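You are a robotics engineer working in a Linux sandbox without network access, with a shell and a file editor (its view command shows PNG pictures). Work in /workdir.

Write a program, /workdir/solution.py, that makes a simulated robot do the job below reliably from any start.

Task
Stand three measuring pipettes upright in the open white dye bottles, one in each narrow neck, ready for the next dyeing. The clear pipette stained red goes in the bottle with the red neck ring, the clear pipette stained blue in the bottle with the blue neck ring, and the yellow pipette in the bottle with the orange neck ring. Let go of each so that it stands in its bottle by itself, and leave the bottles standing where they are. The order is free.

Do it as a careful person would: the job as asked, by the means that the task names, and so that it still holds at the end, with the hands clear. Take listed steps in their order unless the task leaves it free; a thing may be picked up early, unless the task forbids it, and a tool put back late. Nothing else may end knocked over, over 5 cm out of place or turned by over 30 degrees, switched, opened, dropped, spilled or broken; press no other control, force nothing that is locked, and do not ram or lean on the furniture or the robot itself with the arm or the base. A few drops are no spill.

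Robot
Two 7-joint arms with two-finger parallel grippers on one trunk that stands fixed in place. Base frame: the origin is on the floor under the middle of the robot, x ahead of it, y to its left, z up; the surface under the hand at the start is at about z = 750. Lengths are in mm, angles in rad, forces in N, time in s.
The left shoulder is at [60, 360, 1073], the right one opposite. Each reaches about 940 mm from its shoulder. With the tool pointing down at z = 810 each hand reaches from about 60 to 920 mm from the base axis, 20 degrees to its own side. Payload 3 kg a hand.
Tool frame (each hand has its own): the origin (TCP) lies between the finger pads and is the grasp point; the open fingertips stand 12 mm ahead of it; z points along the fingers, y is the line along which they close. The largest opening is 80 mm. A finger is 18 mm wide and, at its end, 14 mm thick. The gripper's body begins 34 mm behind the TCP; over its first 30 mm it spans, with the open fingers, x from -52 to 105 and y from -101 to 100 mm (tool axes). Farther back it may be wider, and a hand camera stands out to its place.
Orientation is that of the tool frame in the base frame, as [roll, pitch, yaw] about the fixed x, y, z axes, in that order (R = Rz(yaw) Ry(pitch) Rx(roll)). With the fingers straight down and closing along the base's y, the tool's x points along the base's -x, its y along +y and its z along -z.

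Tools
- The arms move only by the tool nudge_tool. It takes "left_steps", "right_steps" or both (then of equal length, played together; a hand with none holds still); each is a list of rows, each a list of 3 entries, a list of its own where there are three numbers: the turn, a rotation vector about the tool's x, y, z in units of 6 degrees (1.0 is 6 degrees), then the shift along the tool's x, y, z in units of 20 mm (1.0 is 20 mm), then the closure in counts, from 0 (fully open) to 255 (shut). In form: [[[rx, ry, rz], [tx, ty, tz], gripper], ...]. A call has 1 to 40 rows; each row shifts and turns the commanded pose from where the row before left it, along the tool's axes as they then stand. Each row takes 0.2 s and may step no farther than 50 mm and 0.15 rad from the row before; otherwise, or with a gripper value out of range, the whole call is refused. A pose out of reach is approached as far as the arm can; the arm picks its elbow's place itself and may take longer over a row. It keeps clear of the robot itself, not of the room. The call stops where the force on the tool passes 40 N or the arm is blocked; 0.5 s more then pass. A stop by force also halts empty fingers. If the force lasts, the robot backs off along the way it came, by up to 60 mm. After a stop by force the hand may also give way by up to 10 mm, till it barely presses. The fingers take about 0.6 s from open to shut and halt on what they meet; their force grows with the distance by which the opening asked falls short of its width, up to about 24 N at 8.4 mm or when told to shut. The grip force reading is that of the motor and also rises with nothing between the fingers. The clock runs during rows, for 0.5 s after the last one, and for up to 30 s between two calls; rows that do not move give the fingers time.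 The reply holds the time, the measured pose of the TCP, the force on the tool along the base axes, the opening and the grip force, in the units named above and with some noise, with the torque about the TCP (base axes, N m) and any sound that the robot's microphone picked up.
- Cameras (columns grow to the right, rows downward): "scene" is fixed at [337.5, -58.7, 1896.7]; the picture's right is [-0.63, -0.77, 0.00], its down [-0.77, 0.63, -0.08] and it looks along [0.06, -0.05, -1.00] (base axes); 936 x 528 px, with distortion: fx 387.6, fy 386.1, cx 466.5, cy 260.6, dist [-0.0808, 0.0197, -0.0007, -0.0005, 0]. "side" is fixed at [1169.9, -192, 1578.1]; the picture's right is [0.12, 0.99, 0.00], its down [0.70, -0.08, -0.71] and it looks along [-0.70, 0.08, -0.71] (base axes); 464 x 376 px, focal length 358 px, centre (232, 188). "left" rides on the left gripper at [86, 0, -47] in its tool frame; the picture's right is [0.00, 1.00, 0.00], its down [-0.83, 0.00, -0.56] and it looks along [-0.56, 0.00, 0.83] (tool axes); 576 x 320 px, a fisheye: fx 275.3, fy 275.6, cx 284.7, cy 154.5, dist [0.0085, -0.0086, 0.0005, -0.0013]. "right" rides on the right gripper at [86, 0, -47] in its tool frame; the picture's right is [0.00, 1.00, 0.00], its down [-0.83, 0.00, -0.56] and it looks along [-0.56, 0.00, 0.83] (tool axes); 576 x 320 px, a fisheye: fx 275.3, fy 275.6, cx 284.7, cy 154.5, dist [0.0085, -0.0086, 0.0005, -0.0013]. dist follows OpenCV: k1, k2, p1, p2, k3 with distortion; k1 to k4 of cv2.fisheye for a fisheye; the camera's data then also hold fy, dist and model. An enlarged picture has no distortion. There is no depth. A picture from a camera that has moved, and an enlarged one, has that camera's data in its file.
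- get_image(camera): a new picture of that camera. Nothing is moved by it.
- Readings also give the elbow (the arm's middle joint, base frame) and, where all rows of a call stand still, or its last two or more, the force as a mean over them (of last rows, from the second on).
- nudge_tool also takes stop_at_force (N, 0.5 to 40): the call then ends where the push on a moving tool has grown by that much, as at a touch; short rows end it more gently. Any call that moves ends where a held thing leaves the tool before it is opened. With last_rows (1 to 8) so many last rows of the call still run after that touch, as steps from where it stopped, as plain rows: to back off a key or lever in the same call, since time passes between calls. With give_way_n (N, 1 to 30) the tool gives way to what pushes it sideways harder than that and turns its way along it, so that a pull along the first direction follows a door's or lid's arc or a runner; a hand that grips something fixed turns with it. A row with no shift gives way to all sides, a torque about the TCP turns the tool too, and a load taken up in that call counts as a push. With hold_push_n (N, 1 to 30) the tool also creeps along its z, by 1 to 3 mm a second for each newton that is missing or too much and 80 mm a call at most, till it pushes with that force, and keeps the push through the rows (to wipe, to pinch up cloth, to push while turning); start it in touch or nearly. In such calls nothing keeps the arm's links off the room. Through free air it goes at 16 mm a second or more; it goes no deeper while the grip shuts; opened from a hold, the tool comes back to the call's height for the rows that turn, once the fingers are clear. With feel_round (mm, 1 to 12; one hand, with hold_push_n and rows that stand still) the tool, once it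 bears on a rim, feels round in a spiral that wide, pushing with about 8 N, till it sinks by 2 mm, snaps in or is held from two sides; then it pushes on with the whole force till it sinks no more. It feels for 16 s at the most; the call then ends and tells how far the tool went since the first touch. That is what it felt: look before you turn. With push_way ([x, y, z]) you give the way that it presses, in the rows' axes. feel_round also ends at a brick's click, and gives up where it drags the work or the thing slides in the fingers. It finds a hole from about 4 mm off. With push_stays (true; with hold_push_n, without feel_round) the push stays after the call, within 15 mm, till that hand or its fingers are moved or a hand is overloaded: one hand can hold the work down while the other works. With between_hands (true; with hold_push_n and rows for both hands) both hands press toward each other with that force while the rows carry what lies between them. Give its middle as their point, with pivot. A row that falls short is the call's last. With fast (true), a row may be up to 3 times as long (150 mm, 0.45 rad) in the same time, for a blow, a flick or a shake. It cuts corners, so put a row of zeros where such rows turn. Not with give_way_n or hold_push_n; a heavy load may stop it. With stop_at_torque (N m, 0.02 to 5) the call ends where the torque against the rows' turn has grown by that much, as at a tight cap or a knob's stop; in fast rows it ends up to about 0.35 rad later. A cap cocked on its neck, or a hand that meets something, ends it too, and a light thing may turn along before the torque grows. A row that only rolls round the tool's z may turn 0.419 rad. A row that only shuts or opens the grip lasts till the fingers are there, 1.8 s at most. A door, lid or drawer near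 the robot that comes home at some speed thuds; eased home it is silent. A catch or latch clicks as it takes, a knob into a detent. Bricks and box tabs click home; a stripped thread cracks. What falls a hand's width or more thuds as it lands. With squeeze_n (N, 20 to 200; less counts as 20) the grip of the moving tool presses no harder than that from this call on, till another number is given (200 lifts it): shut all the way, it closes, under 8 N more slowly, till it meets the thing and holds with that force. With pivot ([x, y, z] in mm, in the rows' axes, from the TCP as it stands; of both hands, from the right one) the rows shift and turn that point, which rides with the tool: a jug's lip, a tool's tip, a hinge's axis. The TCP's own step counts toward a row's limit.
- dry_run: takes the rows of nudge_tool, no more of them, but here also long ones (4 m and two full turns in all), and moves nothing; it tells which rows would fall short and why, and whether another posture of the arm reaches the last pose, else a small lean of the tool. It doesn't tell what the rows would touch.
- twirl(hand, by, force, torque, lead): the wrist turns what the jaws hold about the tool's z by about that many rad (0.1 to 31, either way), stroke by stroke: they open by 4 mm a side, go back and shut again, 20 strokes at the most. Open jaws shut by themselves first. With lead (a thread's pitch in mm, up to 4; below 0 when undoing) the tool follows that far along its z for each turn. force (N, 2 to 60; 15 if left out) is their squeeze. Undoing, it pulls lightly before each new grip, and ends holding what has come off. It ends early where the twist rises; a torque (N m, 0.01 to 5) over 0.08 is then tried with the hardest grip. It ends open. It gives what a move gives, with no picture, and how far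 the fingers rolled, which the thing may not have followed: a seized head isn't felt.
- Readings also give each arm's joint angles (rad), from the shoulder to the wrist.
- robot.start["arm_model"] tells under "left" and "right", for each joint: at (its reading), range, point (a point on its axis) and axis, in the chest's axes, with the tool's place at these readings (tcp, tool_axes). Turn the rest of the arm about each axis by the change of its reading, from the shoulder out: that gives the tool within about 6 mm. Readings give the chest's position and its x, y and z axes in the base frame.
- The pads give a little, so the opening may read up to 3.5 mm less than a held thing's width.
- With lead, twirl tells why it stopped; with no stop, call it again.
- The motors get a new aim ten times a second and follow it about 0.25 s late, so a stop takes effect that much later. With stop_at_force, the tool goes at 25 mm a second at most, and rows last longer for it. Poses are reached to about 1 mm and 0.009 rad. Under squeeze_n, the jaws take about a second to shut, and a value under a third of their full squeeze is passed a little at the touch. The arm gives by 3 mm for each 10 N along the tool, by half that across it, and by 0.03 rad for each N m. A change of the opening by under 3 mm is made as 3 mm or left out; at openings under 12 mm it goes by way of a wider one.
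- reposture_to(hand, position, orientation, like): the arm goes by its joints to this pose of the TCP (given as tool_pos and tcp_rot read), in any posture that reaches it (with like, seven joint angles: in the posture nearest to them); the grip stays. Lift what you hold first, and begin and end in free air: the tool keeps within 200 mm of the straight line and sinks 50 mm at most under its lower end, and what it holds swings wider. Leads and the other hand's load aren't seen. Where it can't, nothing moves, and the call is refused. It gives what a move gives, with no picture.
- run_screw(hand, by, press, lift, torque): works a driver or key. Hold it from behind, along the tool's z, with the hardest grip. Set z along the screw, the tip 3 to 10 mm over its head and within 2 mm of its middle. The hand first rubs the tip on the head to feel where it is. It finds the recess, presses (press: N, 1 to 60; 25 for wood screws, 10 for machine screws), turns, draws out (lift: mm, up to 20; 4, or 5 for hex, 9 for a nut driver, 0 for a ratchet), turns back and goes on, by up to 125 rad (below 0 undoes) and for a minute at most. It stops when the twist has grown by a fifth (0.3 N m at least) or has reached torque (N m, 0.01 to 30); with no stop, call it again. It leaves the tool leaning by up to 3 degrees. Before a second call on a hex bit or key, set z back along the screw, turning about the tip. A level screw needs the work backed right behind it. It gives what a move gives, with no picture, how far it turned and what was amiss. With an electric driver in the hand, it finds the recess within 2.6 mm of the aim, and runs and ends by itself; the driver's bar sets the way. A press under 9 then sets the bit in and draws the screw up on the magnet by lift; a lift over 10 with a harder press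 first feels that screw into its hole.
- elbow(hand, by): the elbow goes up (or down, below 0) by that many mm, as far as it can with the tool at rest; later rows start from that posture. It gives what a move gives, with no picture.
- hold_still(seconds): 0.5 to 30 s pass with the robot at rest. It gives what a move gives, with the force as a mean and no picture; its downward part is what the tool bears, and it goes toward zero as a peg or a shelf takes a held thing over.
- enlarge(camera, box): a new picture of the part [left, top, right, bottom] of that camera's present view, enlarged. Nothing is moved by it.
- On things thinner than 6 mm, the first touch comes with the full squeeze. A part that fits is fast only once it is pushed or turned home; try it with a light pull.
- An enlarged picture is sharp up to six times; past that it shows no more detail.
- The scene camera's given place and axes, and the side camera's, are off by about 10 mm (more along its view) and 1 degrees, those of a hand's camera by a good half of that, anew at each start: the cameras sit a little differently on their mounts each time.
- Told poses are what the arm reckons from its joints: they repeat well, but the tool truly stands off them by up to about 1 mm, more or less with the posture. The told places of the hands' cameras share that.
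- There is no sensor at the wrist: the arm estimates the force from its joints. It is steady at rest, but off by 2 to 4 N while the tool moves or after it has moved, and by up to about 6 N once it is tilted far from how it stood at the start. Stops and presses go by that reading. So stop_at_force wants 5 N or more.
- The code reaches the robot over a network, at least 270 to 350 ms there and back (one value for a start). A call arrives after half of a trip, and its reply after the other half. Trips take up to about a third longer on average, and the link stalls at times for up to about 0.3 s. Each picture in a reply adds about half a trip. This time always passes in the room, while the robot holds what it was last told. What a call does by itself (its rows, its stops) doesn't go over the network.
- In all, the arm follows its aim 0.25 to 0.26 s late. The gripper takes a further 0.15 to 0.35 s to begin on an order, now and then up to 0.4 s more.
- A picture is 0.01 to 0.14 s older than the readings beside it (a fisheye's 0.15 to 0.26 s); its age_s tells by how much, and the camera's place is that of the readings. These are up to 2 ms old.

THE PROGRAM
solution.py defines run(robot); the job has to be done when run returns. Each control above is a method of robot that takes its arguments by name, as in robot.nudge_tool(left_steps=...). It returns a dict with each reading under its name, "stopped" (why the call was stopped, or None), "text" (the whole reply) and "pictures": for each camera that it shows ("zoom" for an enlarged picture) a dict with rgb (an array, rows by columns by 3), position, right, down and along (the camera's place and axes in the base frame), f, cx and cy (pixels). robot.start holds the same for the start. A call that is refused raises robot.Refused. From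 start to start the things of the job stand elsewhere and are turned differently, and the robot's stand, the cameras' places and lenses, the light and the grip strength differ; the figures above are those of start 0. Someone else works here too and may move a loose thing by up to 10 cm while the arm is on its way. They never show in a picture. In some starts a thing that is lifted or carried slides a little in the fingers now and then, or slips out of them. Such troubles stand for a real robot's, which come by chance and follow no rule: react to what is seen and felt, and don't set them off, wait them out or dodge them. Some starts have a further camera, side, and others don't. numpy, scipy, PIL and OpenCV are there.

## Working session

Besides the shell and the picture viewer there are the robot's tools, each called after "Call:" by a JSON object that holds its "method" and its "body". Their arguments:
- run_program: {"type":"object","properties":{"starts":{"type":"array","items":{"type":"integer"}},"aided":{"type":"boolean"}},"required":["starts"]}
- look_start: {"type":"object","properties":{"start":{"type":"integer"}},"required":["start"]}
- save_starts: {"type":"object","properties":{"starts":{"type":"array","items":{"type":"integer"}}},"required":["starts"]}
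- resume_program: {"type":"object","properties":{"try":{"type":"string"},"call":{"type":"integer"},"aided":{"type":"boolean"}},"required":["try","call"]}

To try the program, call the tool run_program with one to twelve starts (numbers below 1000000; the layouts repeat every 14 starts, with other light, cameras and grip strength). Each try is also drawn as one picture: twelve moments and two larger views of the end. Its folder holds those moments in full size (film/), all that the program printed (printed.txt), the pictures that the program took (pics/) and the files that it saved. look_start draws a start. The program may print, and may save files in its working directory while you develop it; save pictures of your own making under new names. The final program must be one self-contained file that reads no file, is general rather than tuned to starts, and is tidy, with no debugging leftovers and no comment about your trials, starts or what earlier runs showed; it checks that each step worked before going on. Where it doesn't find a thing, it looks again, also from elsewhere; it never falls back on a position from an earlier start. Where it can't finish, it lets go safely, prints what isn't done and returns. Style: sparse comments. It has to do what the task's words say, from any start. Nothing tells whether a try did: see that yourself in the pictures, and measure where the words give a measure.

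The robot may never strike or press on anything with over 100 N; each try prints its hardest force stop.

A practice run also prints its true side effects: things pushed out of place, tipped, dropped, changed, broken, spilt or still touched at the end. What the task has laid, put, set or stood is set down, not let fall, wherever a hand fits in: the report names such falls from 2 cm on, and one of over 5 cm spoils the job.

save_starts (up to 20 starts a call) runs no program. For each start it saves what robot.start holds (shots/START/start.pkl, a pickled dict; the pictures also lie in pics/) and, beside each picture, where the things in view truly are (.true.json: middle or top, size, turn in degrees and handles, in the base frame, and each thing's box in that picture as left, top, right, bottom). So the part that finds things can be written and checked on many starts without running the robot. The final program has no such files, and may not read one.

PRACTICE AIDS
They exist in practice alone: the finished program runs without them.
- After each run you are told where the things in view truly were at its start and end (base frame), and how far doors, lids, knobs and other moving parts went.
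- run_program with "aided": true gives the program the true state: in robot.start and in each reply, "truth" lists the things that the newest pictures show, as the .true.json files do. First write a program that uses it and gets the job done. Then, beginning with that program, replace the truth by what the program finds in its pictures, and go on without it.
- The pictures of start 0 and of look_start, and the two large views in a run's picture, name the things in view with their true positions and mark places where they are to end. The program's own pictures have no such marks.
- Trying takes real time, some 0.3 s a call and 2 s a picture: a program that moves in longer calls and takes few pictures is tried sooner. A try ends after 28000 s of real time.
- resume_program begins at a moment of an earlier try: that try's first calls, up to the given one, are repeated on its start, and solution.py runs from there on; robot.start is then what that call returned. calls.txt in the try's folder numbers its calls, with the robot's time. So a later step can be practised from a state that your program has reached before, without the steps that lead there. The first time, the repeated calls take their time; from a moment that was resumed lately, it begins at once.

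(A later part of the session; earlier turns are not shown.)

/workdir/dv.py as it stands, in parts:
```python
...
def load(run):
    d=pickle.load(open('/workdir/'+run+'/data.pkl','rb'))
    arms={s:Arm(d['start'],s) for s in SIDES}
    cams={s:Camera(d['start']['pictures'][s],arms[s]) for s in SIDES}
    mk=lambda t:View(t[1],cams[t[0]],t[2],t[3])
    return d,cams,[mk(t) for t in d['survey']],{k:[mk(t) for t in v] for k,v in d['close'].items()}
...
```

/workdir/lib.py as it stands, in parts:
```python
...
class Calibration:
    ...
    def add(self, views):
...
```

Call:
{"method": "run_program", "body": {"starts": [406,407,416,419,411,412,421,430,433,435], "aided": false}}

```text
start 406: the program ran to its end; ended at 603 s after 214 calls; force stops 0; side effects: none; picture: runs/031_start406/film.png
truly, at the start (base frame, mm): red-stained pipette middle [707.0, -149.0, 801.0], turned 154.0 degrees; dye bottle middle [390.0, -50.0, 808.0], turned 90.0 degrees; blue-stained pipette middle [822.0, -336.0, 800.0], turned 93.0 degrees; dye bottle middle [340.0, -200.0, 808.0], turned 90.0 degrees; yellow pipette middle [316.0, 148.0, 755.0], turned 173.0 degrees; dye bottle middle [370.0, 70.0, 808.0], turned 90.0 degrees; orange-dotted dough ball middle [555.0, -330.0, 774.0], turned 90.0 degrees; split dough ball middle [621.0, -269.0, 774.0], turned 90.0 degrees; orange-flecked dough ball middle [575.0, -418.0, 774.0], turned 90.0 degrees; blue-patched dough ball middle [622.0, -401.0, 775.0], turned 90.0 degrees; plastic bowl middle [510.0, -460.0, 780.0], turned 90.0 degrees; orange and pink dough ball middle [721.0, -231.0, 775.0], turned 90.0 degrees; dented dough ball middle [580.0, -529.0, 776.0], turned 90.0 degrees; blue-striped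 dough ball middle [726.0, -441.0, 775.0], turned 90.0 degrees; scrap of dried leaf middle [358.0, -368.0, 752.0], turned 90.0 degrees; all-blue dough ball middle [774.0, -333.0, 775.0], turned 90.0 degrees
truly, at the end (base frame, mm): red-stained pipette middle [391.0, -50.0, 828.0], turned -91.0 degrees; dye bottle middle [390.0, -50.0, 808.0], turned 90.0 degrees; blue-stained pipette middle [338.0, -197.0, 831.0], turned -28.0 degrees; dye bottle middle [340.0, -200.0, 808.0], turned 90.0 degrees; yellow pipette middle [372.0, 75.0, 827.0], turned -108.0 degrees; dye bottle middle [370.0, 70.0, 808.0], turned 90.0 degrees; spray bottle trigger middle [372.0, 482.0, 975.0], turned to -0.0 degrees (shut 0.0, open 20.0); spray bottle middle [340.0, 500.0, 885.0], turned 150.0 degrees; lid middle [320.0, 350.0, 861.0], turned 84.0 degrees
truly, parts that move: yellow pipette bulb slides from 0 (shut) to 6 (open) mm: -0 at the start, -0 to 6 on the way, -0 at the end; spray bottle trigger turns from 0 (shut) to 20 (open) degrees: -0 at the start, -0 to -0 on the way, -0 at the end; green pipette bulb slides from 0 (shut) to 6 (open) mm: -0 at the start, -0 to -0 on the way, -0 at the end; red-stained pipette bulb slides from 0 (shut) to 6 (open) mm: -0 at the start, -0 to 6 on the way, -0 at the end; blue-stained pipette bulb slides from 0 (shut) to 6 (open) mm: -0 at the start, -0 to 6 on the way, -0 at the end

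start 407: the program ran to its end; ended at 517 s after 188 calls; force stops 0; side effects: none; picture: runs/031_start407/film.png
truly, at the start (base frame, mm): red-stained pipette middle [807.0, 2.0, 801.0], turned 154.0 degrees; dye bottle middle [490.0, 100.0, 808.0], turned 90.0 degrees; blue-stained pipette middle [922.0, -185.0, 800.0], turned 93.0 degrees; dye bottle middle [440.0, -50.0, 808.0], turned 90.0 degrees; yellow pipette middle [649.0, 183.0, 755.0], turned 4.0 degrees; dye bottle middle [470.0, 220.0, 808.0], turned 90.0 degrees; plastic bowl middle [585.0, 300.0, 777.0], turned 90.0 degrees; green pipette middle [687.0, 318.0, 755.0], turned 101.0 degrees; orange-dotted dough ball middle [655.0, -180.0, 774.0], turned 90.0 degrees; split dough ball middle [721.0, -119.0, 774.0], turned 90.0 degrees; blue-patched dough ball middle [722.0, -251.0, 775.0], turned 90.0 degrees; orange-flecked dough ball middle [675.0, -268.0, 774.0], turned 90.0 degrees; lid middle [420.0, 500.0, 861.0], turned 84.0 degrees; plastic bowl middle [575.0, 455.0, 777.0], turned 90.0 degrees; plastic bowl middle [610.0, -310.0, 780.0], turned 90.0 degrees; lid middle [460.0, 390.0, 758.0], turned 90.0 degrees
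truly, at the end (base frame, mm): red-stained pipette middle [490.0, 103.0, 828.0], turned 167.0 degrees; dye bottle middle [490.0, 100.0, 808.0], turned 90.0 degrees; blue-stained pipette middle [437.0, -49.0, 833.0], turned 0.0 degrees; dye bottle middle [440.0, -50.0, 808.0], turned 90.0 degrees; yellow pipette middle [468.0, 225.0, 827.0], turned -74.0 degrees; dye bottle middle [470.0, 220.0, 808.0], turned 90.0 degrees; spray bottle trigger middle [471.0, 632.0, 975.0], turned to -0.0 degrees (shut 0.0, open 20.0); lid middle [420.0, 500.0, 861.0], turned 84.0 degrees; spray bottle middle [440.0, 650.0, 885.0], turned 150.0 degrees; unopened bag of flour middle [415.0, -690.0, 834.0], turned 82.0 degrees; dye bottle middle [420.0, 500.0, 808.0], turned 84.0 degrees
truly, parts that move: spray bottle trigger turns from 0 (shut) to 20 (open) degrees: -0 at the start, -0 to -0 on the way, -0 at the end; yellow pipette bulb slides from 0 (shut) to 6 (open) mm: -0 at the start, -0 to 6 on the way, -0 at the end; red-stained pipette bulb slides from 0 (shut) to 6 (open) mm: -0 at the start, -0 to 6 on the way, -0 at the end; green pipette bulb slides from 0 (shut) to 6 (open) mm: -0 at the start, -0 to -0 on the way, -0 at the end; blue-stained pipette bulb slides from 0 (shut) to 6 (open) mm: -0 at the start, -0 to -0 on the way, -0 at the end; kitchen scale tare button slides from 0 (shut) to 2 (open) mm: -0 at the start, -0 to -0 on the way, -0 at the end

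start 416: the program ran to its end; ended at 675 s after 226 calls; force stops 0; side effects: none; picture: runs/031_start416/film.png
truly, at the start (base frame, mm): red-stained pipette middle [807.0, 2.0, 801.0], turned 154.0 degrees; dye bottle middle [490.0, 100.0, 808.0], turned 90.0 degrees; blue-stained pipette middle [922.0, -185.0, 800.0], turned 93.0 degrees; dye bottle middle [440.0, -50.0, 808.0], turned 90.0 degrees; yellow pipette middle [654.0, 183.0, 755.0], turned 1.0 degrees; dye bottle middle [470.0, 220.0, 808.0], turned 90.0 degrees; orange-dotted dough ball middle [655.0, -180.0, 774.0], turned 90.0 degrees; plastic bowl middle [585.0, 300.0, 777.0], turned 90.0 degrees; lid middle [420.0, 500.0, 861.0], turned 84.0 degrees; split dough ball middle [721.0, -119.0, 774.0], turned 90.0 degrees; orange-flecked dough ball middle [675.0, -268.0, 774.0], turned 90.0 degrees; plastic bowl middle [610.0, -310.0, 780.0], turned 90.0 degrees; blue-patched dough ball middle [722.0, -251.0, 775.0], turned 90.0 degrees; lid middle [460.0, 390.0, 758.0], turned 90.0 degrees; lid middle [400.0, 360.0, 758.0], turned 90.0 degrees; scrap of dried leaf middle [458.0, -218.0, 752.0], turned 90.0 degrees
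truly, at the end (base frame, mm): red-stained pipette middle [493.0, 101.0, 828.0], turned -37.0 degrees; dye bottle middle [490.0, 100.0, 808.0], turned 90.0 degrees; blue-stained pipette middle [439.0, -49.0, 832.0], turned 20.0 degrees; dye bottle middle [440.0, -50.0, 808.0], turned 90.0 degrees; dye bottle middle [470.0, 220.0, 808.0], turned 90.0 degrees; spray bottle trigger middle [471.0, 632.0, 975.0], turned to -0.0 degrees (shut 0.0, open 20.0); lid middle [420.0, 500.0, 861.0], turned 84.0 degrees; spray bottle middle [440.0, 650.0, 885.0], turned 150.0 degrees; unopened bag of flour middle [415.0, -690.0, 834.0], turned 82.0 degrees; dye bottle middle [420.0, 500.0, 808.0], turned 84.0 degrees
truly, parts that move: spray bottle trigger turns from 0 (shut) to 20 (open) degrees: -0 at the start, -0 to -0 on the way, -0 at the end; yellow pipette bulb slides from 0 (shut) to 6 (open) mm: -0 at the start, -0 to 6 on the way, -0 at the end; red-stained pipette bulb slides from 0 (shut) to 6 (open) mm: -0 at the start, -0 to 4.5 on the way, -0 at the end; green pipette bulb slides from 0 (shut) to 6 (open) mm: -0 at the start, -0 to -0 on the way, -0 at the end; blue-stained pipette bulb slides from 0 (shut) to 6 (open) mm: -0 at the start, -0 to 3.3 on the way, -0 at the end; kitchen scale tare button slides from 0 (shut) to 2 (open) mm: -0 at the start, -0 to -0 on the way, -0 at the end
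red pipette: the hands have no room at the bottle

start 419: the program ran to its end; ended at 533 s after 189 calls; force stops 0; side effects: none; picture: runs/031_start419/film.png
truly, at the start (base frame, mm): red-stained pipette middle [807.0, 1.0, 801.0], turned 154.0 degrees; dye bottle middle [490.0, 100.0, 808.0], turned 90.0 degrees; blue-stained pipette middle [922.0, -186.0, 800.0], turned 93.0 degrees; dye bottle middle [440.0, -50.0, 808.0], turned 90.0 degrees; yellow pipette middle [736.0, 221.0, 755.0], turned 0.0 degrees; dye bottle middle [470.0, 220.0, 808.0], turned 90.0 degrees; spray bottle trigger middle [472.0, 632.0, 975.0], turned to -0.0 degrees (shut 0.0, open 20.0); lid middle [420.0, 500.0, 861.0], turned 84.0 degrees; plastic bowl middle [585.0, 300.0, 777.0], turned 90.0 degrees; orange-dotted dough ball middle [655.0, -180.0, 774.0], turned 90.0 degrees; plastic bowl middle [575.0, 455.0, 777.0], turned 90.0 degrees; lid middle [460.0, 390.0, 758.0], turned 90.0 degrees; split dough ball middle [721.0, -119.0, 774.0], turned 90.0 degrees; plastic bowl middle [610.0, -310.0, 780.0], turned 90.0 degrees; orange-flecked dough ball middle [675.0, -268.0, 774.0], turned 90.0 degrees; dye bottle middle [420.0, 500.0, 808.0], turned 84.0 degrees
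truly, at the end (base frame, mm): red-stained pipette middle [488.0, 102.0, 828.0], turned 38.0 degrees; dye bottle middle [490.0, 100.0, 808.0], turned 90.0 degrees; blue-stained pipette middle [438.0, -50.0, 832.0], turned 46.0 degrees; dye bottle middle [440.0, -50.0, 808.0], turned 90.0 degrees; yellow pipette middle [472.0, 225.0, 827.0], turned -108.0 degrees; dye bottle middle [470.0, 220.0, 808.0], turned 90.0 degrees; spray bottle trigger middle [472.0, 632.0, 975.0], turned to -0.0 degrees (shut 0.0, open 20.0); lid middle [420.0, 500.0, 861.0], turned 84.0 degrees; spray bottle middle [440.0, 650.0, 885.0], turned 150.0 degrees; unopened bag of flour middle [415.0, -690.0, 834.0], turned 82.0 degrees; dye bottle middle [420.0, 500.0, 808.0], turned 84.0 degrees
truly, parts that move: spray bottle trigger turns from 0 (shut) to 20 (open) degrees: -0 at the start, -0 to -0 on the way, -0 at the end; red-stained pipette bulb slides from 0 (shut) to 6 (open) mm: -0 at the start, -0 to 2.8 on the way, -0 at the end; yellow pipette bulb slides from 0 (shut) to 6 (open) mm: -0 at the start, -0 to 6 on the way, -0 at the end; green pipette bulb slides from 0 (shut) to 6 (open) mm: -0 at the start, -0 to -0 on the way, -0 at the end; blue-stained pipette bulb slides from 0 (shut) to 6 (open) mm: -0 at the start, -0 to 2.4 on the way, -0 at the end; kitchen scale tare button slides from 0 (shut) to 2 (open) mm: -0 at the start, -0 to -0 on the way, -0 at the end

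start 411: the program ran to its end; ended at 516 s after 192 calls; force stops 0; side effects: none; picture: runs/031_start411/film.png
truly, at the start (base frame, mm): red-stained pipette middle [707.0, -49.0, 801.0], turned 154.0 degrees; dye bottle middle [390.0, 50.0, 808.0], turned 90.0 degrees; blue-stained pipette middle [822.0, -236.0, 800.0], turned 93.0 degrees; dye bottle middle [340.0, -100.0, 808.0], turned 90.0 degrees; yellow pipette middle [315.0, 48.0, 755.0], turned -92.0 degrees; dye bottle middle [370.0, 170.0, 808.0], turned 90.0 degrees; orange-dotted dough ball middle [555.0, -230.0, 774.0], turned 90.0 degrees; split dough ball middle [621.0, -169.0, 774.0], turned 90.0 degrees; orange-flecked dough ball middle [575.0, -318.0, 774.0], turned 90.0 degrees; blue-patched dough ball middle [622.0, -301.0, 775.0], turned 90.0 degrees; plastic bowl middle [510.0, -360.0, 780.0], turned 90.0 degrees; orange and pink dough ball middle [721.0, -131.0, 775.0], turned 90.0 degrees; dented dough ball middle [580.0, -429.0, 776.0], turned 90.0 degrees; scrap of dried leaf middle [358.0, -268.0, 752.0], turned 90.0 degrees; blue-striped dough ball middle [726.0, -341.0, 775.0], turned 90.0 degrees; all-blue dough ball middle [774.0, -233.0, 775.0], turned 90.0 degrees
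truly, at the end (base frame, mm): red-stained pipette middle [390.0, 50.0, 828.0], turned -116.0 degrees; dye bottle middle [390.0, 50.0, 808.0], turned 90.0 degrees; blue-stained pipette middle [338.0, -98.0, 830.0], turned 2.0 degrees; dye bottle middle [340.0, -100.0, 808.0], turned 90.0 degrees; yellow pipette middle [372.0, 176.0, 827.0], turned -122.0 degrees; dye bottle middle [370.0, 170.0, 808.0], turned 90.0 degrees; spray bottle trigger middle [372.0, 582.0, 975.0], turned to -0.0 degrees (shut 0.0, open 20.0); lid middle [320.0, 450.0, 861.0], turned 84.0 degrees; spray bottle middle [340.0, 600.0, 885.0], turned 150.0 degrees
truly, parts that move: spray bottle trigger turns from 0 (shut) to 20 (open) degrees: -0 at the start, -0 to -0 on the way, -0 at the end; green pipette bulb slides from 0 (shut) to 6 (open) mm: -0 at the start, -0 to -0 on the way, -0 at the end; yellow pipette bulb slides from 0 (shut) to 6 (open) mm: -0 at the start, -0 to 6 on the way, -0 at the end; red-stained pipette bulb slides from 0 (shut) to 6 (open) mm: -0 at the start, -0 to 6 on the way, -0 at the end; blue-stained pipette bulb slides from 0 (shut) to 6 (open) mm: -0 at the start, -0 to 6 on the way, -0 at the end

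start 412: the program ran to its end; ended at 530 s after 179 calls; force stops 0; side effects: none; picture: runs/031_start412/film.png
truly, at the start (base frame, mm): red-stained pipette middle [757.0, 52.0, 801.0], turned 154.0 degrees; dye bottle middle [440.0, 150.0, 808.0], turned 90.0 degrees; blue-stained pipette middle [872.0, -135.0, 800.0], turned 93.0 degrees; dye bottle middle [390.0, 0.0, 808.0], turned 90.0 degrees; yellow pipette middle [365.0, 161.0, 755.0], turned 111.0 degrees; dye bottle middle [420.0, 270.0, 808.0], turned 90.0 degrees; orange-dotted dough ball middle [605.0, -130.0, 774.0], turned 90.0 degrees; plastic bowl middle [535.0, 350.0, 777.0], turned 90.0 degrees; green pipette middle [637.0, 368.0, 755.0], turned 101.0 degrees; orange-flecked dough ball middle [625.0, -218.0, 774.0], turned 90.0 degrees; plastic bowl middle [560.0, -260.0, 780.0], turned 90.0 degrees; split dough ball middle [671.0, -69.0, 774.0], turned 90.0 degrees; blue-patched dough ball middle [672.0, -201.0, 775.0], turned 90.0 degrees; scrap of dried leaf middle [408.0, -168.0, 752.0], turned 90.0 degrees; plastic bowl middle [525.0, 505.0, 777.0], turned 90.0 degrees; dye brush middle [782.0, 395.0, 756.0], turned -95.0 degrees
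truly, at the end (base frame, mm): red-stained pipette middle [440.0, 150.0, 828.0], turned -127.0 degrees; dye bottle middle [440.0, 150.0, 808.0], turned 90.0 degrees; blue-stained pipette middle [389.0, 3.0, 831.0], turned -25.0 degrees; dye bottle middle [390.0, 0.0, 808.0], turned 90.0 degrees; yellow pipette middle [422.0, 274.0, 828.0], turned 114.0 degrees; dye bottle middle [420.0, 270.0, 808.0], turned 90.0 degrees; spray bottle trigger middle [421.0, 682.0, 975.0], turned to -0.0 degrees (shut 0.0, open 20.0); lid middle [370.0, 550.0, 861.0], turned 84.0 degrees; spray bottle middle [390.0, 700.0, 885.0], turned 150.0 degrees; unopened bag of flour middle [365.0, -640.0, 834.0], turned 82.0 degrees; dye bottle middle [370.0, 550.0, 808.0], turned 84.0 degrees
truly, parts that move: spray bottle trigger turns from 0 (shut) to 20 (open) degrees: -0 at the start, -0 to -0 on the way, -0 at the end; yellow pipette bulb slides from 0 (shut) to 6 (open) mm: -0 at the start, -0 to 6 on the way, -0 at the end; red-stained pipette bulb slides from 0 (shut) to 6 (open) mm: -0 at the start, -0 to 6 on the way, -0 at the end; blue-stained pipette bulb slides from 0 (shut) to 6 (open) mm: -0 at the start, -0 to 2.9 on the way, -0 at the end; green pipette bulb slides from 0 (shut) to 6 (open) mm: -0 at the start, -0 to -0 on the way, -0 at the end; kitchen scale tare button slides from 0 (shut) to 2 (open) mm: -0 at the start, -0 to -0 on the way, -0 at the end

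start 421: the program ran to its end; ended at 520 s after 182 calls; force stops 0; side effects: none; picture: runs/031_start421/film.png
truly, at the start (base frame, mm): red-stained pipette middle [807.0, 2.0, 801.0], turned 154.0 degrees; dye bottle middle [490.0, 100.0, 808.0], turned 90.0 degrees; blue-stained pipette middle [922.0, -185.0, 800.0], turned 93.0 degrees; dye bottle middle [440.0, -50.0, 808.0], turned 90.0 degrees; yellow pipette middle [649.0, 183.0, 755.0], turned 4.0 degrees; dye bottle middle [470.0, 220.0, 808.0], turned 90.0 degrees; scrap of dried leaf middle [458.0, -218.0, 752.0], turned 90.0 degrees; orange-dotted dough ball middle [655.0, -180.0, 774.0], turned 90.0 degrees; plastic bowl middle [610.0, -310.0, 780.0], turned 90.0 degrees; orange-flecked dough ball middle [675.0, -268.0, 774.0], turned 90.0 degrees; dark dried chickpea middle [451.0, -320.0, 754.0], turned 90.0 degrees; lid middle [420.0, 500.0, 861.0], turned 84.0 degrees; plastic bowl middle [585.0, 300.0, 777.0], turned 90.0 degrees; blue-patched dough ball middle [722.0, -251.0, 775.0], turned 90.0 degrees; split dough ball middle [721.0, -119.0, 774.0], turned 90.0 degrees; lid middle [400.0, 360.0, 758.0], turned 90.0 degrees
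truly, at the end (base frame, mm): red-stained pipette middle [490.0, 100.0, 828.0], turned -118.0 degrees; dye bottle middle [490.0, 100.0, 808.0], turned 90.0 degrees; blue-stained pipette middle [441.0, -47.0, 833.0], turned -40.0 degrees; dye bottle middle [440.0, -50.0, 808.0], turned 90.0 degrees; dye bottle middle [470.0, 220.0, 808.0], turned 90.0 degrees; spray bottle trigger middle [471.0, 632.0, 975.0], turned to -0.0 degrees (shut 0.0, open 20.0); lid middle [420.0, 500.0, 861.0], turned 84.0 degrees; spray bottle middle [440.0, 650.0, 885.0], turned 150.0 degrees; unopened bag of flour middle [415.0, -690.0, 834.0], turned 82.0 degrees; dye bottle middle [420.0, 500.0, 808.0], turned 84.0 degrees
truly, parts that move: spray bottle trigger turns from 0 (shut) to 20 (open) degrees: -0 at the start, -0 to -0 on the way, -0 at the end; yellow pipette bulb slides from 0 (shut) to 6 (open) mm: -0 at the start, -0 to 6 on the way, -0 at the end; red-stained pipette bulb slides from 0 (shut) to 6 (open) mm: -0 at the start, -0 to 6 on the way, -0 at the end; green pipette bulb slides from 0 (shut) to 6 (open) mm: -0 at the start, -0 to -0 on the way, -0 at the end; blue-stained pipette bulb slides from 0 (shut) to 6 (open) mm: -0 at the start, -0 to 1.4 on the way, -0 at the end; kitchen scale tare button slides from 0 (shut) to 2 (open) mm: -0 at the start, -0 to -0 on the way, -0 at the end

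start 430: the program ran to its end; ended at 519 s after 186 calls; force stops 0; side effects: none; picture: runs/031_start430/film.png
truly, at the start (base frame, mm): red-stained pipette middle [807.0, 2.0, 801.0], turned 154.0 degrees; dye bottle middle [490.0, 100.0, 808.0], turned 90.0 degrees; blue-stained pipette middle [922.0, -185.0, 800.0], turned 93.0 degrees; dye bottle middle [440.0, -50.0, 808.0], turned 90.0 degrees; yellow pipette middle [654.0, 183.0, 755.0], turned 1.0 degrees; dye bottle middle [470.0, 220.0, 808.0], turned 90.0 degrees; plastic bowl middle [585.0, 300.0, 777.0], turned 90.0 degrees; green pipette middle [687.0, 318.0, 755.0], turned 101.0 degrees; lid middle [420.0, 500.0, 861.0], turned 84.0 degrees; lid middle [460.0, 390.0, 758.0], turned 90.0 degrees; lid middle [400.0, 360.0, 758.0], turned 90.0 degrees; plastic bowl middle [575.0, 455.0, 777.0], turned 90.0 degrees; orange-dotted dough ball middle [655.0, -180.0, 774.0], turned 90.0 degrees; plastic bowl middle [610.0, -310.0, 780.0], turned 90.0 degrees; orange-flecked dough ball middle [675.0, -268.0, 774.0], turned 90.0 degrees; blue-patched dough ball middle [722.0, -251.0, 775.0], turned 90.0 degrees
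truly, at the end (base frame, mm): red-stained pipette middle [492.0, 103.0, 828.0], turned 4.0 degrees; dye bottle middle [490.0, 100.0, 808.0], turned 90.0 degrees; blue-stained pipette middle [439.0, -50.0, 833.0], turned -43.0 degrees; dye bottle middle [440.0, -50.0, 808.0], turned 90.0 degrees; yellow pipette middle [468.0, 225.0, 827.0], turned -72.0 degrees; dye bottle middle [470.0, 220.0, 808.0], turned 90.0 degrees; spray bottle trigger middle [471.0, 632.0, 975.0], turned to -0.0 degrees (shut 0.0, open 20.0); lid middle [420.0, 500.0, 861.0], turned 84.0 degrees; spray bottle middle [440.0, 650.0, 885.0], turned 150.0 degrees; unopened bag of flour middle [415.0, -690.0, 834.0], turned 82.0 degrees; dye bottle middle [420.0, 500.0, 808.0], turned 84.0 degrees
truly, parts that move: spray bottle trigger turns from 0 (shut) to 20 (open) degrees: -0 at the start, -0 to -0 on the way, -0 at the end; yellow pipette bulb slides from 0 (shut) to 6 (open) mm: -0 at the start, -0 to 6 on the way, -0 at the end; red-stained pipette bulb slides from 0 (shut) to 6 (open) mm: -0 at the start, -0 to 6 on the way, -0 at the end; green pipette bulb slides from 0 (shut) to 6 (open) mm: -0 at the start, -0 to -0 on the way, -0 at the end; blue-stained pipette bulb slides from 0 (shut) to 6 (open) mm: -0 at the start, -0 to 2 on the way, -0 at the end

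start 433: the program ran to its end; ended at 511 s after 187 calls; force stops 0; side effects: none; picture: runs/031_start433/film.png
truly, at the start (base frame, mm): red-stained pipette middle [807.0, 2.0, 801.0], turned 154.0 degrees; dye bottle middle [490.0, 100.0, 808.0], turned 90.0 degrees; blue-stained pipette middle [922.0, -185.0, 800.0], turned 93.0 degrees; dye bottle middle [440.0, -50.0, 808.0], turned 90.0 degrees; yellow pipette middle [736.0, 221.0, 755.0], turned 0.0 degrees; dye bottle middle [470.0, 220.0, 808.0], turned 90.0 degrees; orange-dotted dough ball middle [655.0, -180.0, 774.0], turned 90.0 degrees; plastic bowl middle [585.0, 300.0, 777.0], turned 90.0 degrees; blue-patched dough ball middle [722.0, -251.0, 775.0], turned 90.0 degrees; orange-flecked dough ball middle [675.0, -268.0, 774.0], turned 90.0 degrees; split dough ball middle [721.0, -119.0, 774.0], turned 90.0 degrees; lid middle [420.0, 500.0, 861.0], turned 84.0 degrees; plastic bowl middle [610.0, -310.0, 780.0], turned 90.0 degrees; spray bottle trigger middle [471.0, 632.0, 975.0], turned to -0.0 degrees (shut 0.0, open 20.0); plastic bowl middle [575.0, 455.0, 777.0], turned 90.0 degrees; green pipette middle [687.0, 318.0, 755.0], turned 101.0 degrees
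truly, at the end (base frame, mm): red-stained pipette middle [491.0, 100.0, 828.0], turned -83.0 degrees; dye bottle middle [490.0, 100.0, 808.0], turned 90.0 degrees; blue-stained pipette middle [439.0, -51.0, 831.0], turned 20.0 degrees; dye bottle middle [440.0, -50.0, 808.0], turned 90.0 degrees; dye bottle middle [470.0, 220.0, 808.0], turned 90.0 degrees; spray bottle trigger middle [471.0, 632.0, 975.0], turned to -0.0 degrees (shut 0.0, open 20.0); lid middle [420.0, 500.0, 861.0], turned 84.0 degrees; spray bottle middle [440.0, 650.0, 885.0], turned 150.0 degrees; unopened bag of flour middle [415.0, -690.0, 834.0], turned 82.0 degrees; dye bottle middle [420.0, 500.0, 808.0], turned 84.0 degrees
truly, parts that move: spray bottle trigger turns from 0 (shut) to 20 (open) degrees: -0 at the start, -0 to -0 on the way, -0 at the end; red-stained pipette bulb slides from 0 (shut) to 6 (open) mm: -0 at the start, -0 to 6 on the way, -0 at the end; blue-stained pipette bulb slides from 0 (shut) to 6 (open) mm: -0 at the start, -0 to 2.8 on the way, -0 at the end; yellow pipette bulb slides from 0 (shut) to 6 (open) mm: -0 at the start, -0 to 6 on the way, -0 at the end; green pipette bulb slides from 0 (shut) to 6 (open) mm: -0 at the start, -0 to -0 on the way, -0 at the end; kitchen scale tare button slides from 0 (shut) to 2 (open) mm: -0 at the start, -0 to -0 on the way, -0 at the end

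start 435: the program ran to its end; ended at 505 s after 182 calls; force stops 0; side effects: none; picture: runs/031_start435/film.png
truly, at the start (base frame, mm): red-stained pipette middle [807.0, 2.0, 801.0], turned 154.0 degrees; dye bottle middle [490.0, 100.0, 808.0], turned 90.0 degrees; blue-stained pipette middle [922.0, -185.0, 800.0], turned 93.0 degrees; dye bottle middle [440.0, -50.0, 808.0], turned 90.0 degrees; yellow pipette middle [649.0, 183.0, 755.0], turned 4.0 degrees; dye bottle middle [470.0, 220.0, 808.0], turned 90.0 degrees; lid middle [420.0, 500.0, 861.0], turned 84.0 degrees; plastic bowl middle [585.0, 300.0, 777.0], turned 90.0 degrees; spray bottle trigger middle [471.0, 632.0, 975.0], turned to -0.0 degrees (shut 0.0, open 20.0); scrap of dried leaf middle [458.0, -218.0, 752.0], turned 90.0 degrees; plastic bowl middle [610.0, -310.0, 780.0], turned 90.0 degrees; lid middle [460.0, 390.0, 758.0], turned 90.0 degrees; dark dried chickpea middle [451.0, -320.0, 754.0], turned 90.0 degrees; lid middle [400.0, 360.0, 758.0], turned 90.0 degrees; orange-dotted dough ball middle [655.0, -180.0, 774.0], turned 90.0 degrees; plastic bowl middle [575.0, 455.0, 777.0], turned 90.0 degrees
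truly, at the end (base frame, mm): red-stained pipette middle [491.0, 102.0, 828.0], turned -27.0 degrees; dye bottle middle [490.0, 100.0, 808.0], turned 90.0 degrees; blue-stained pipette middle [441.0, -49.0, 833.0], turned -91.0 degrees; dye bottle middle [440.0, -50.0, 808.0], turned 90.0 degrees; yellow pipette middle [468.0, 226.0, 827.0], turned -85.0 degrees; dye bottle middle [470.0, 220.0, 808.0], turned 90.0 degrees; spray bottle trigger middle [471.0, 632.0, 975.0], turned to -0.0 degrees (shut 0.0, open 20.0); lid middle [420.0, 500.0, 861.0], turned 84.0 degrees; spray bottle middle [440.0, 650.0, 885.0], turned 150.0 degrees; unopened bag of flour middle [415.0, -690.0, 834.0], turned 82.0 degrees; dye bottle middle [420.0, 500.0, 808.0], turned 84.0 degrees
truly, parts that move: spray bottle trigger turns from 0 (shut) to 20 (open) degrees: -0 at the start, -0 to -0 on the way, -0 at the end; red-stained pipette bulb slides from 0 (shut) to 6 (open) mm: -0 at the start, -0 to 6 on the way, -0 at the end; blue-stained pipette bulb slides from 0 (shut) to 6 (open) mm: -0 at the start, -0 to 2.2 on the way, -0 at the end; yellow pipette bulb slides from 0 (shut) to 6 (open) mm: -0 at the start, -0 to 6 on the way, -0 at the end; green pipette bulb slides from 0 (shut) to 6 (open) mm: -0 at the start, -0 to -0 on the way, -0 at the end
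```

```bash
cd /workdir && cat > ends.py <<'E'
import glob,cv2,sys,numpy as np
rows=[]
for d in sys.argv[1:]:
    fs=sorted(glob.glob(d+"/pics/*zoom*.png"))[-6:]
    r=np.hstack([cv2.resize(cv2.imread(f),(220,220),interpolation=cv2.INTER_AREA) for f in fs]); cv2.putText(r,d[-3:],(5,22),0,0.8,(255,255,255),2); rows.append(r)
cv2.imwrite("v/a.png",np.vstack(rows))
E
python ends.py runs/030_start365 runs/030_start393 runs/031_start416 runs/031_start421 runs/031_start433
```

```text
(no output)
```

View /workdir/v/a.png

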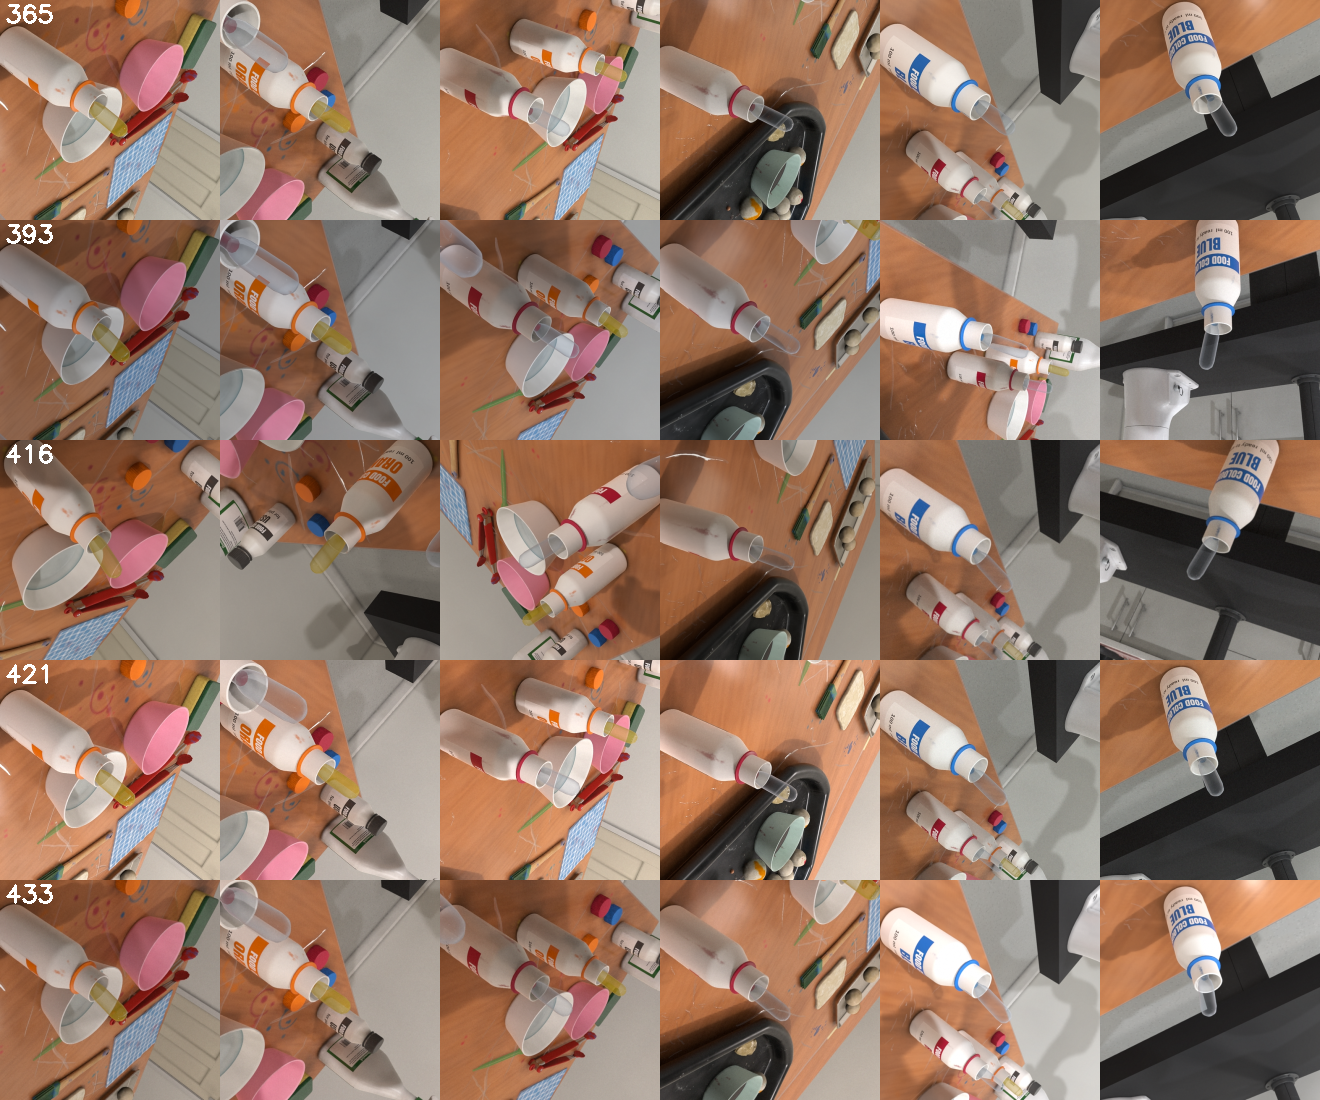

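```bash
cd /workdir && python - <<'E'
import json,glob
seen=set()
for f in glob.glob('shots/*/pics/*.true.json'):
    d=json.load(open(f)); things=d if isinstance(d,list) else d.get('things',d)
    for t in things:
        n=t['name']
        if ('pipette' in n or 'dye bottle' in n) and 'bulb' not in n:
            k=(n,str(t.get('size')))
            if k not in seen: seen.add(k); print(k)
E
grep -h "fit_standing" runs/031_*/notes.txt | awk '{print $0}' | sed 's/.*fit_standing//' | awk 'NR%3==0' | head -10
```

```text
('red-stained pipette', '[148.0, 10.0, 13.0]')
('dye bottle', '[43.0, 43.0, 116.0]')
('blue-stained pipette', '[148.0, 10.0, 13.0]')
('yellow pipette', '[148.0, 10.0, 13.0]')
('green pipette', '[148.0, 10.0, 13.0]')
 0.62 m=[ 335.4 -198.4  832. ] a=[0.202, -0.087, 0.976]
 0.63 m=[438.2 -50.7 833.6] a=[0.205, -0.001, 0.979]
 0.39 m=[ 343.2 -104.3  828.5] a=[0.103, 0.084, 0.991]
 0.55 m=[438.5 151.4 828.4] a=[-0.027, -0.072, 0.997]
 0.54 m=[493.1  99.5 826.7] a=[0.009, -0.019, 1.0]
 0.57 m=[487.1 100.1 827.3] a=[0.073, 0.064, 0.995]
 0.47 m=[487.9  97.5 828.2] a=[-0.001, -0.026, 1.0]
 0.46 m=[487.7  97.5 828.1] a=[0.09, 0.083, 0.992]
 0.57 m=[489.3 100.7 828.1] a=[0.006, -0.081, 0.997]
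 0.60 m=[489.6 101.4 827.9] a=[0.09, -0.039, 0.995]
```

```bash
cd /workdir && ls && ls src && cat build.sh && wc -l src/*.py && ls runs | tail -15
```

```text
__pycache__
build.sh
dev_collect.py
dev_faults.py
dev_tail.py
dv.py
ends.py
explib.py
faults.txt
final_v1.py
final_v2.py
kin.py
lg.py
lib.py
mont.py
ortho.py
pics
runs
shots
sn.sh
solution.py
src
src_v1
src_v2
src_v3
src_v4
src_v5
start0
summ.py
t_bot.py
t_cal.py
t_cal2.py
t_cal3.py
t_col.py
t_core.py
t_det.py
t_det2.py
t_det3.py
t_det4.py
t_err.py
t_far.py
t_far2.py
t_fit.py
t_gap.py
t_halo.py
t_lay.py
t_lay2.py
t_lay3.py
t_load.py
t_mem.py
t_mem2.py
t_miss.py
t_miss2.py
t_miss3.py
t_miss4.py
t_miss5.py
t_pics.py
t_plan.py
t_plan2.py
t_plan3.py
t_prof.py
t_prof2.py
t_q.py
t_rel.py
t_rel2.py
t_show.py
t_stand.py
t_take.py
t_take2.py
t_take3.py
t_take4.py
t_terr.py
t_w.py
t_watch.py
t_x.py
t_x2.py
t_x3.py
t_y.py
t_z.py
v
10_base.py
20_body.py
30_view.py
35_calib.py
40_find.py
42_bottles.py
43_held.py
44_relief.py
50_terrain.py
60_motion.py
70_plans.py
75_look.py
80_job.py
#!/bin/bash
cd /workdir
case "$1" in
  final) cat src/*.py > solution.py ;;
  faults) cat src/*.py dev_tail.py dev_faults.py > solution.py ;;
  *) cat src/*.py dev_tail.py > solution.py ;;
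esac
python -m py_compile solution.py
  111 src/10_base.py
  170 src/20_body.py
  140 src/30_view.py
  118 src/35_calib.py
  206 src/40_find.py
   71 src/42_bottles.py
   40 src/43_held.py
   92 src/44_relief.py
   77 src/50_terrain.py
  165 src/60_motion.py
  278 src/70_plans.py
  188 src/75_look.py
  223 src/80_job.py
 1879 total
030_start379
030_start388
030_start391
030_start393
030_start402
031_start406
031_start407
031_start411
031_start412
031_start416
031_start419
031_start421
031_start430
031_start433
031_start435
```

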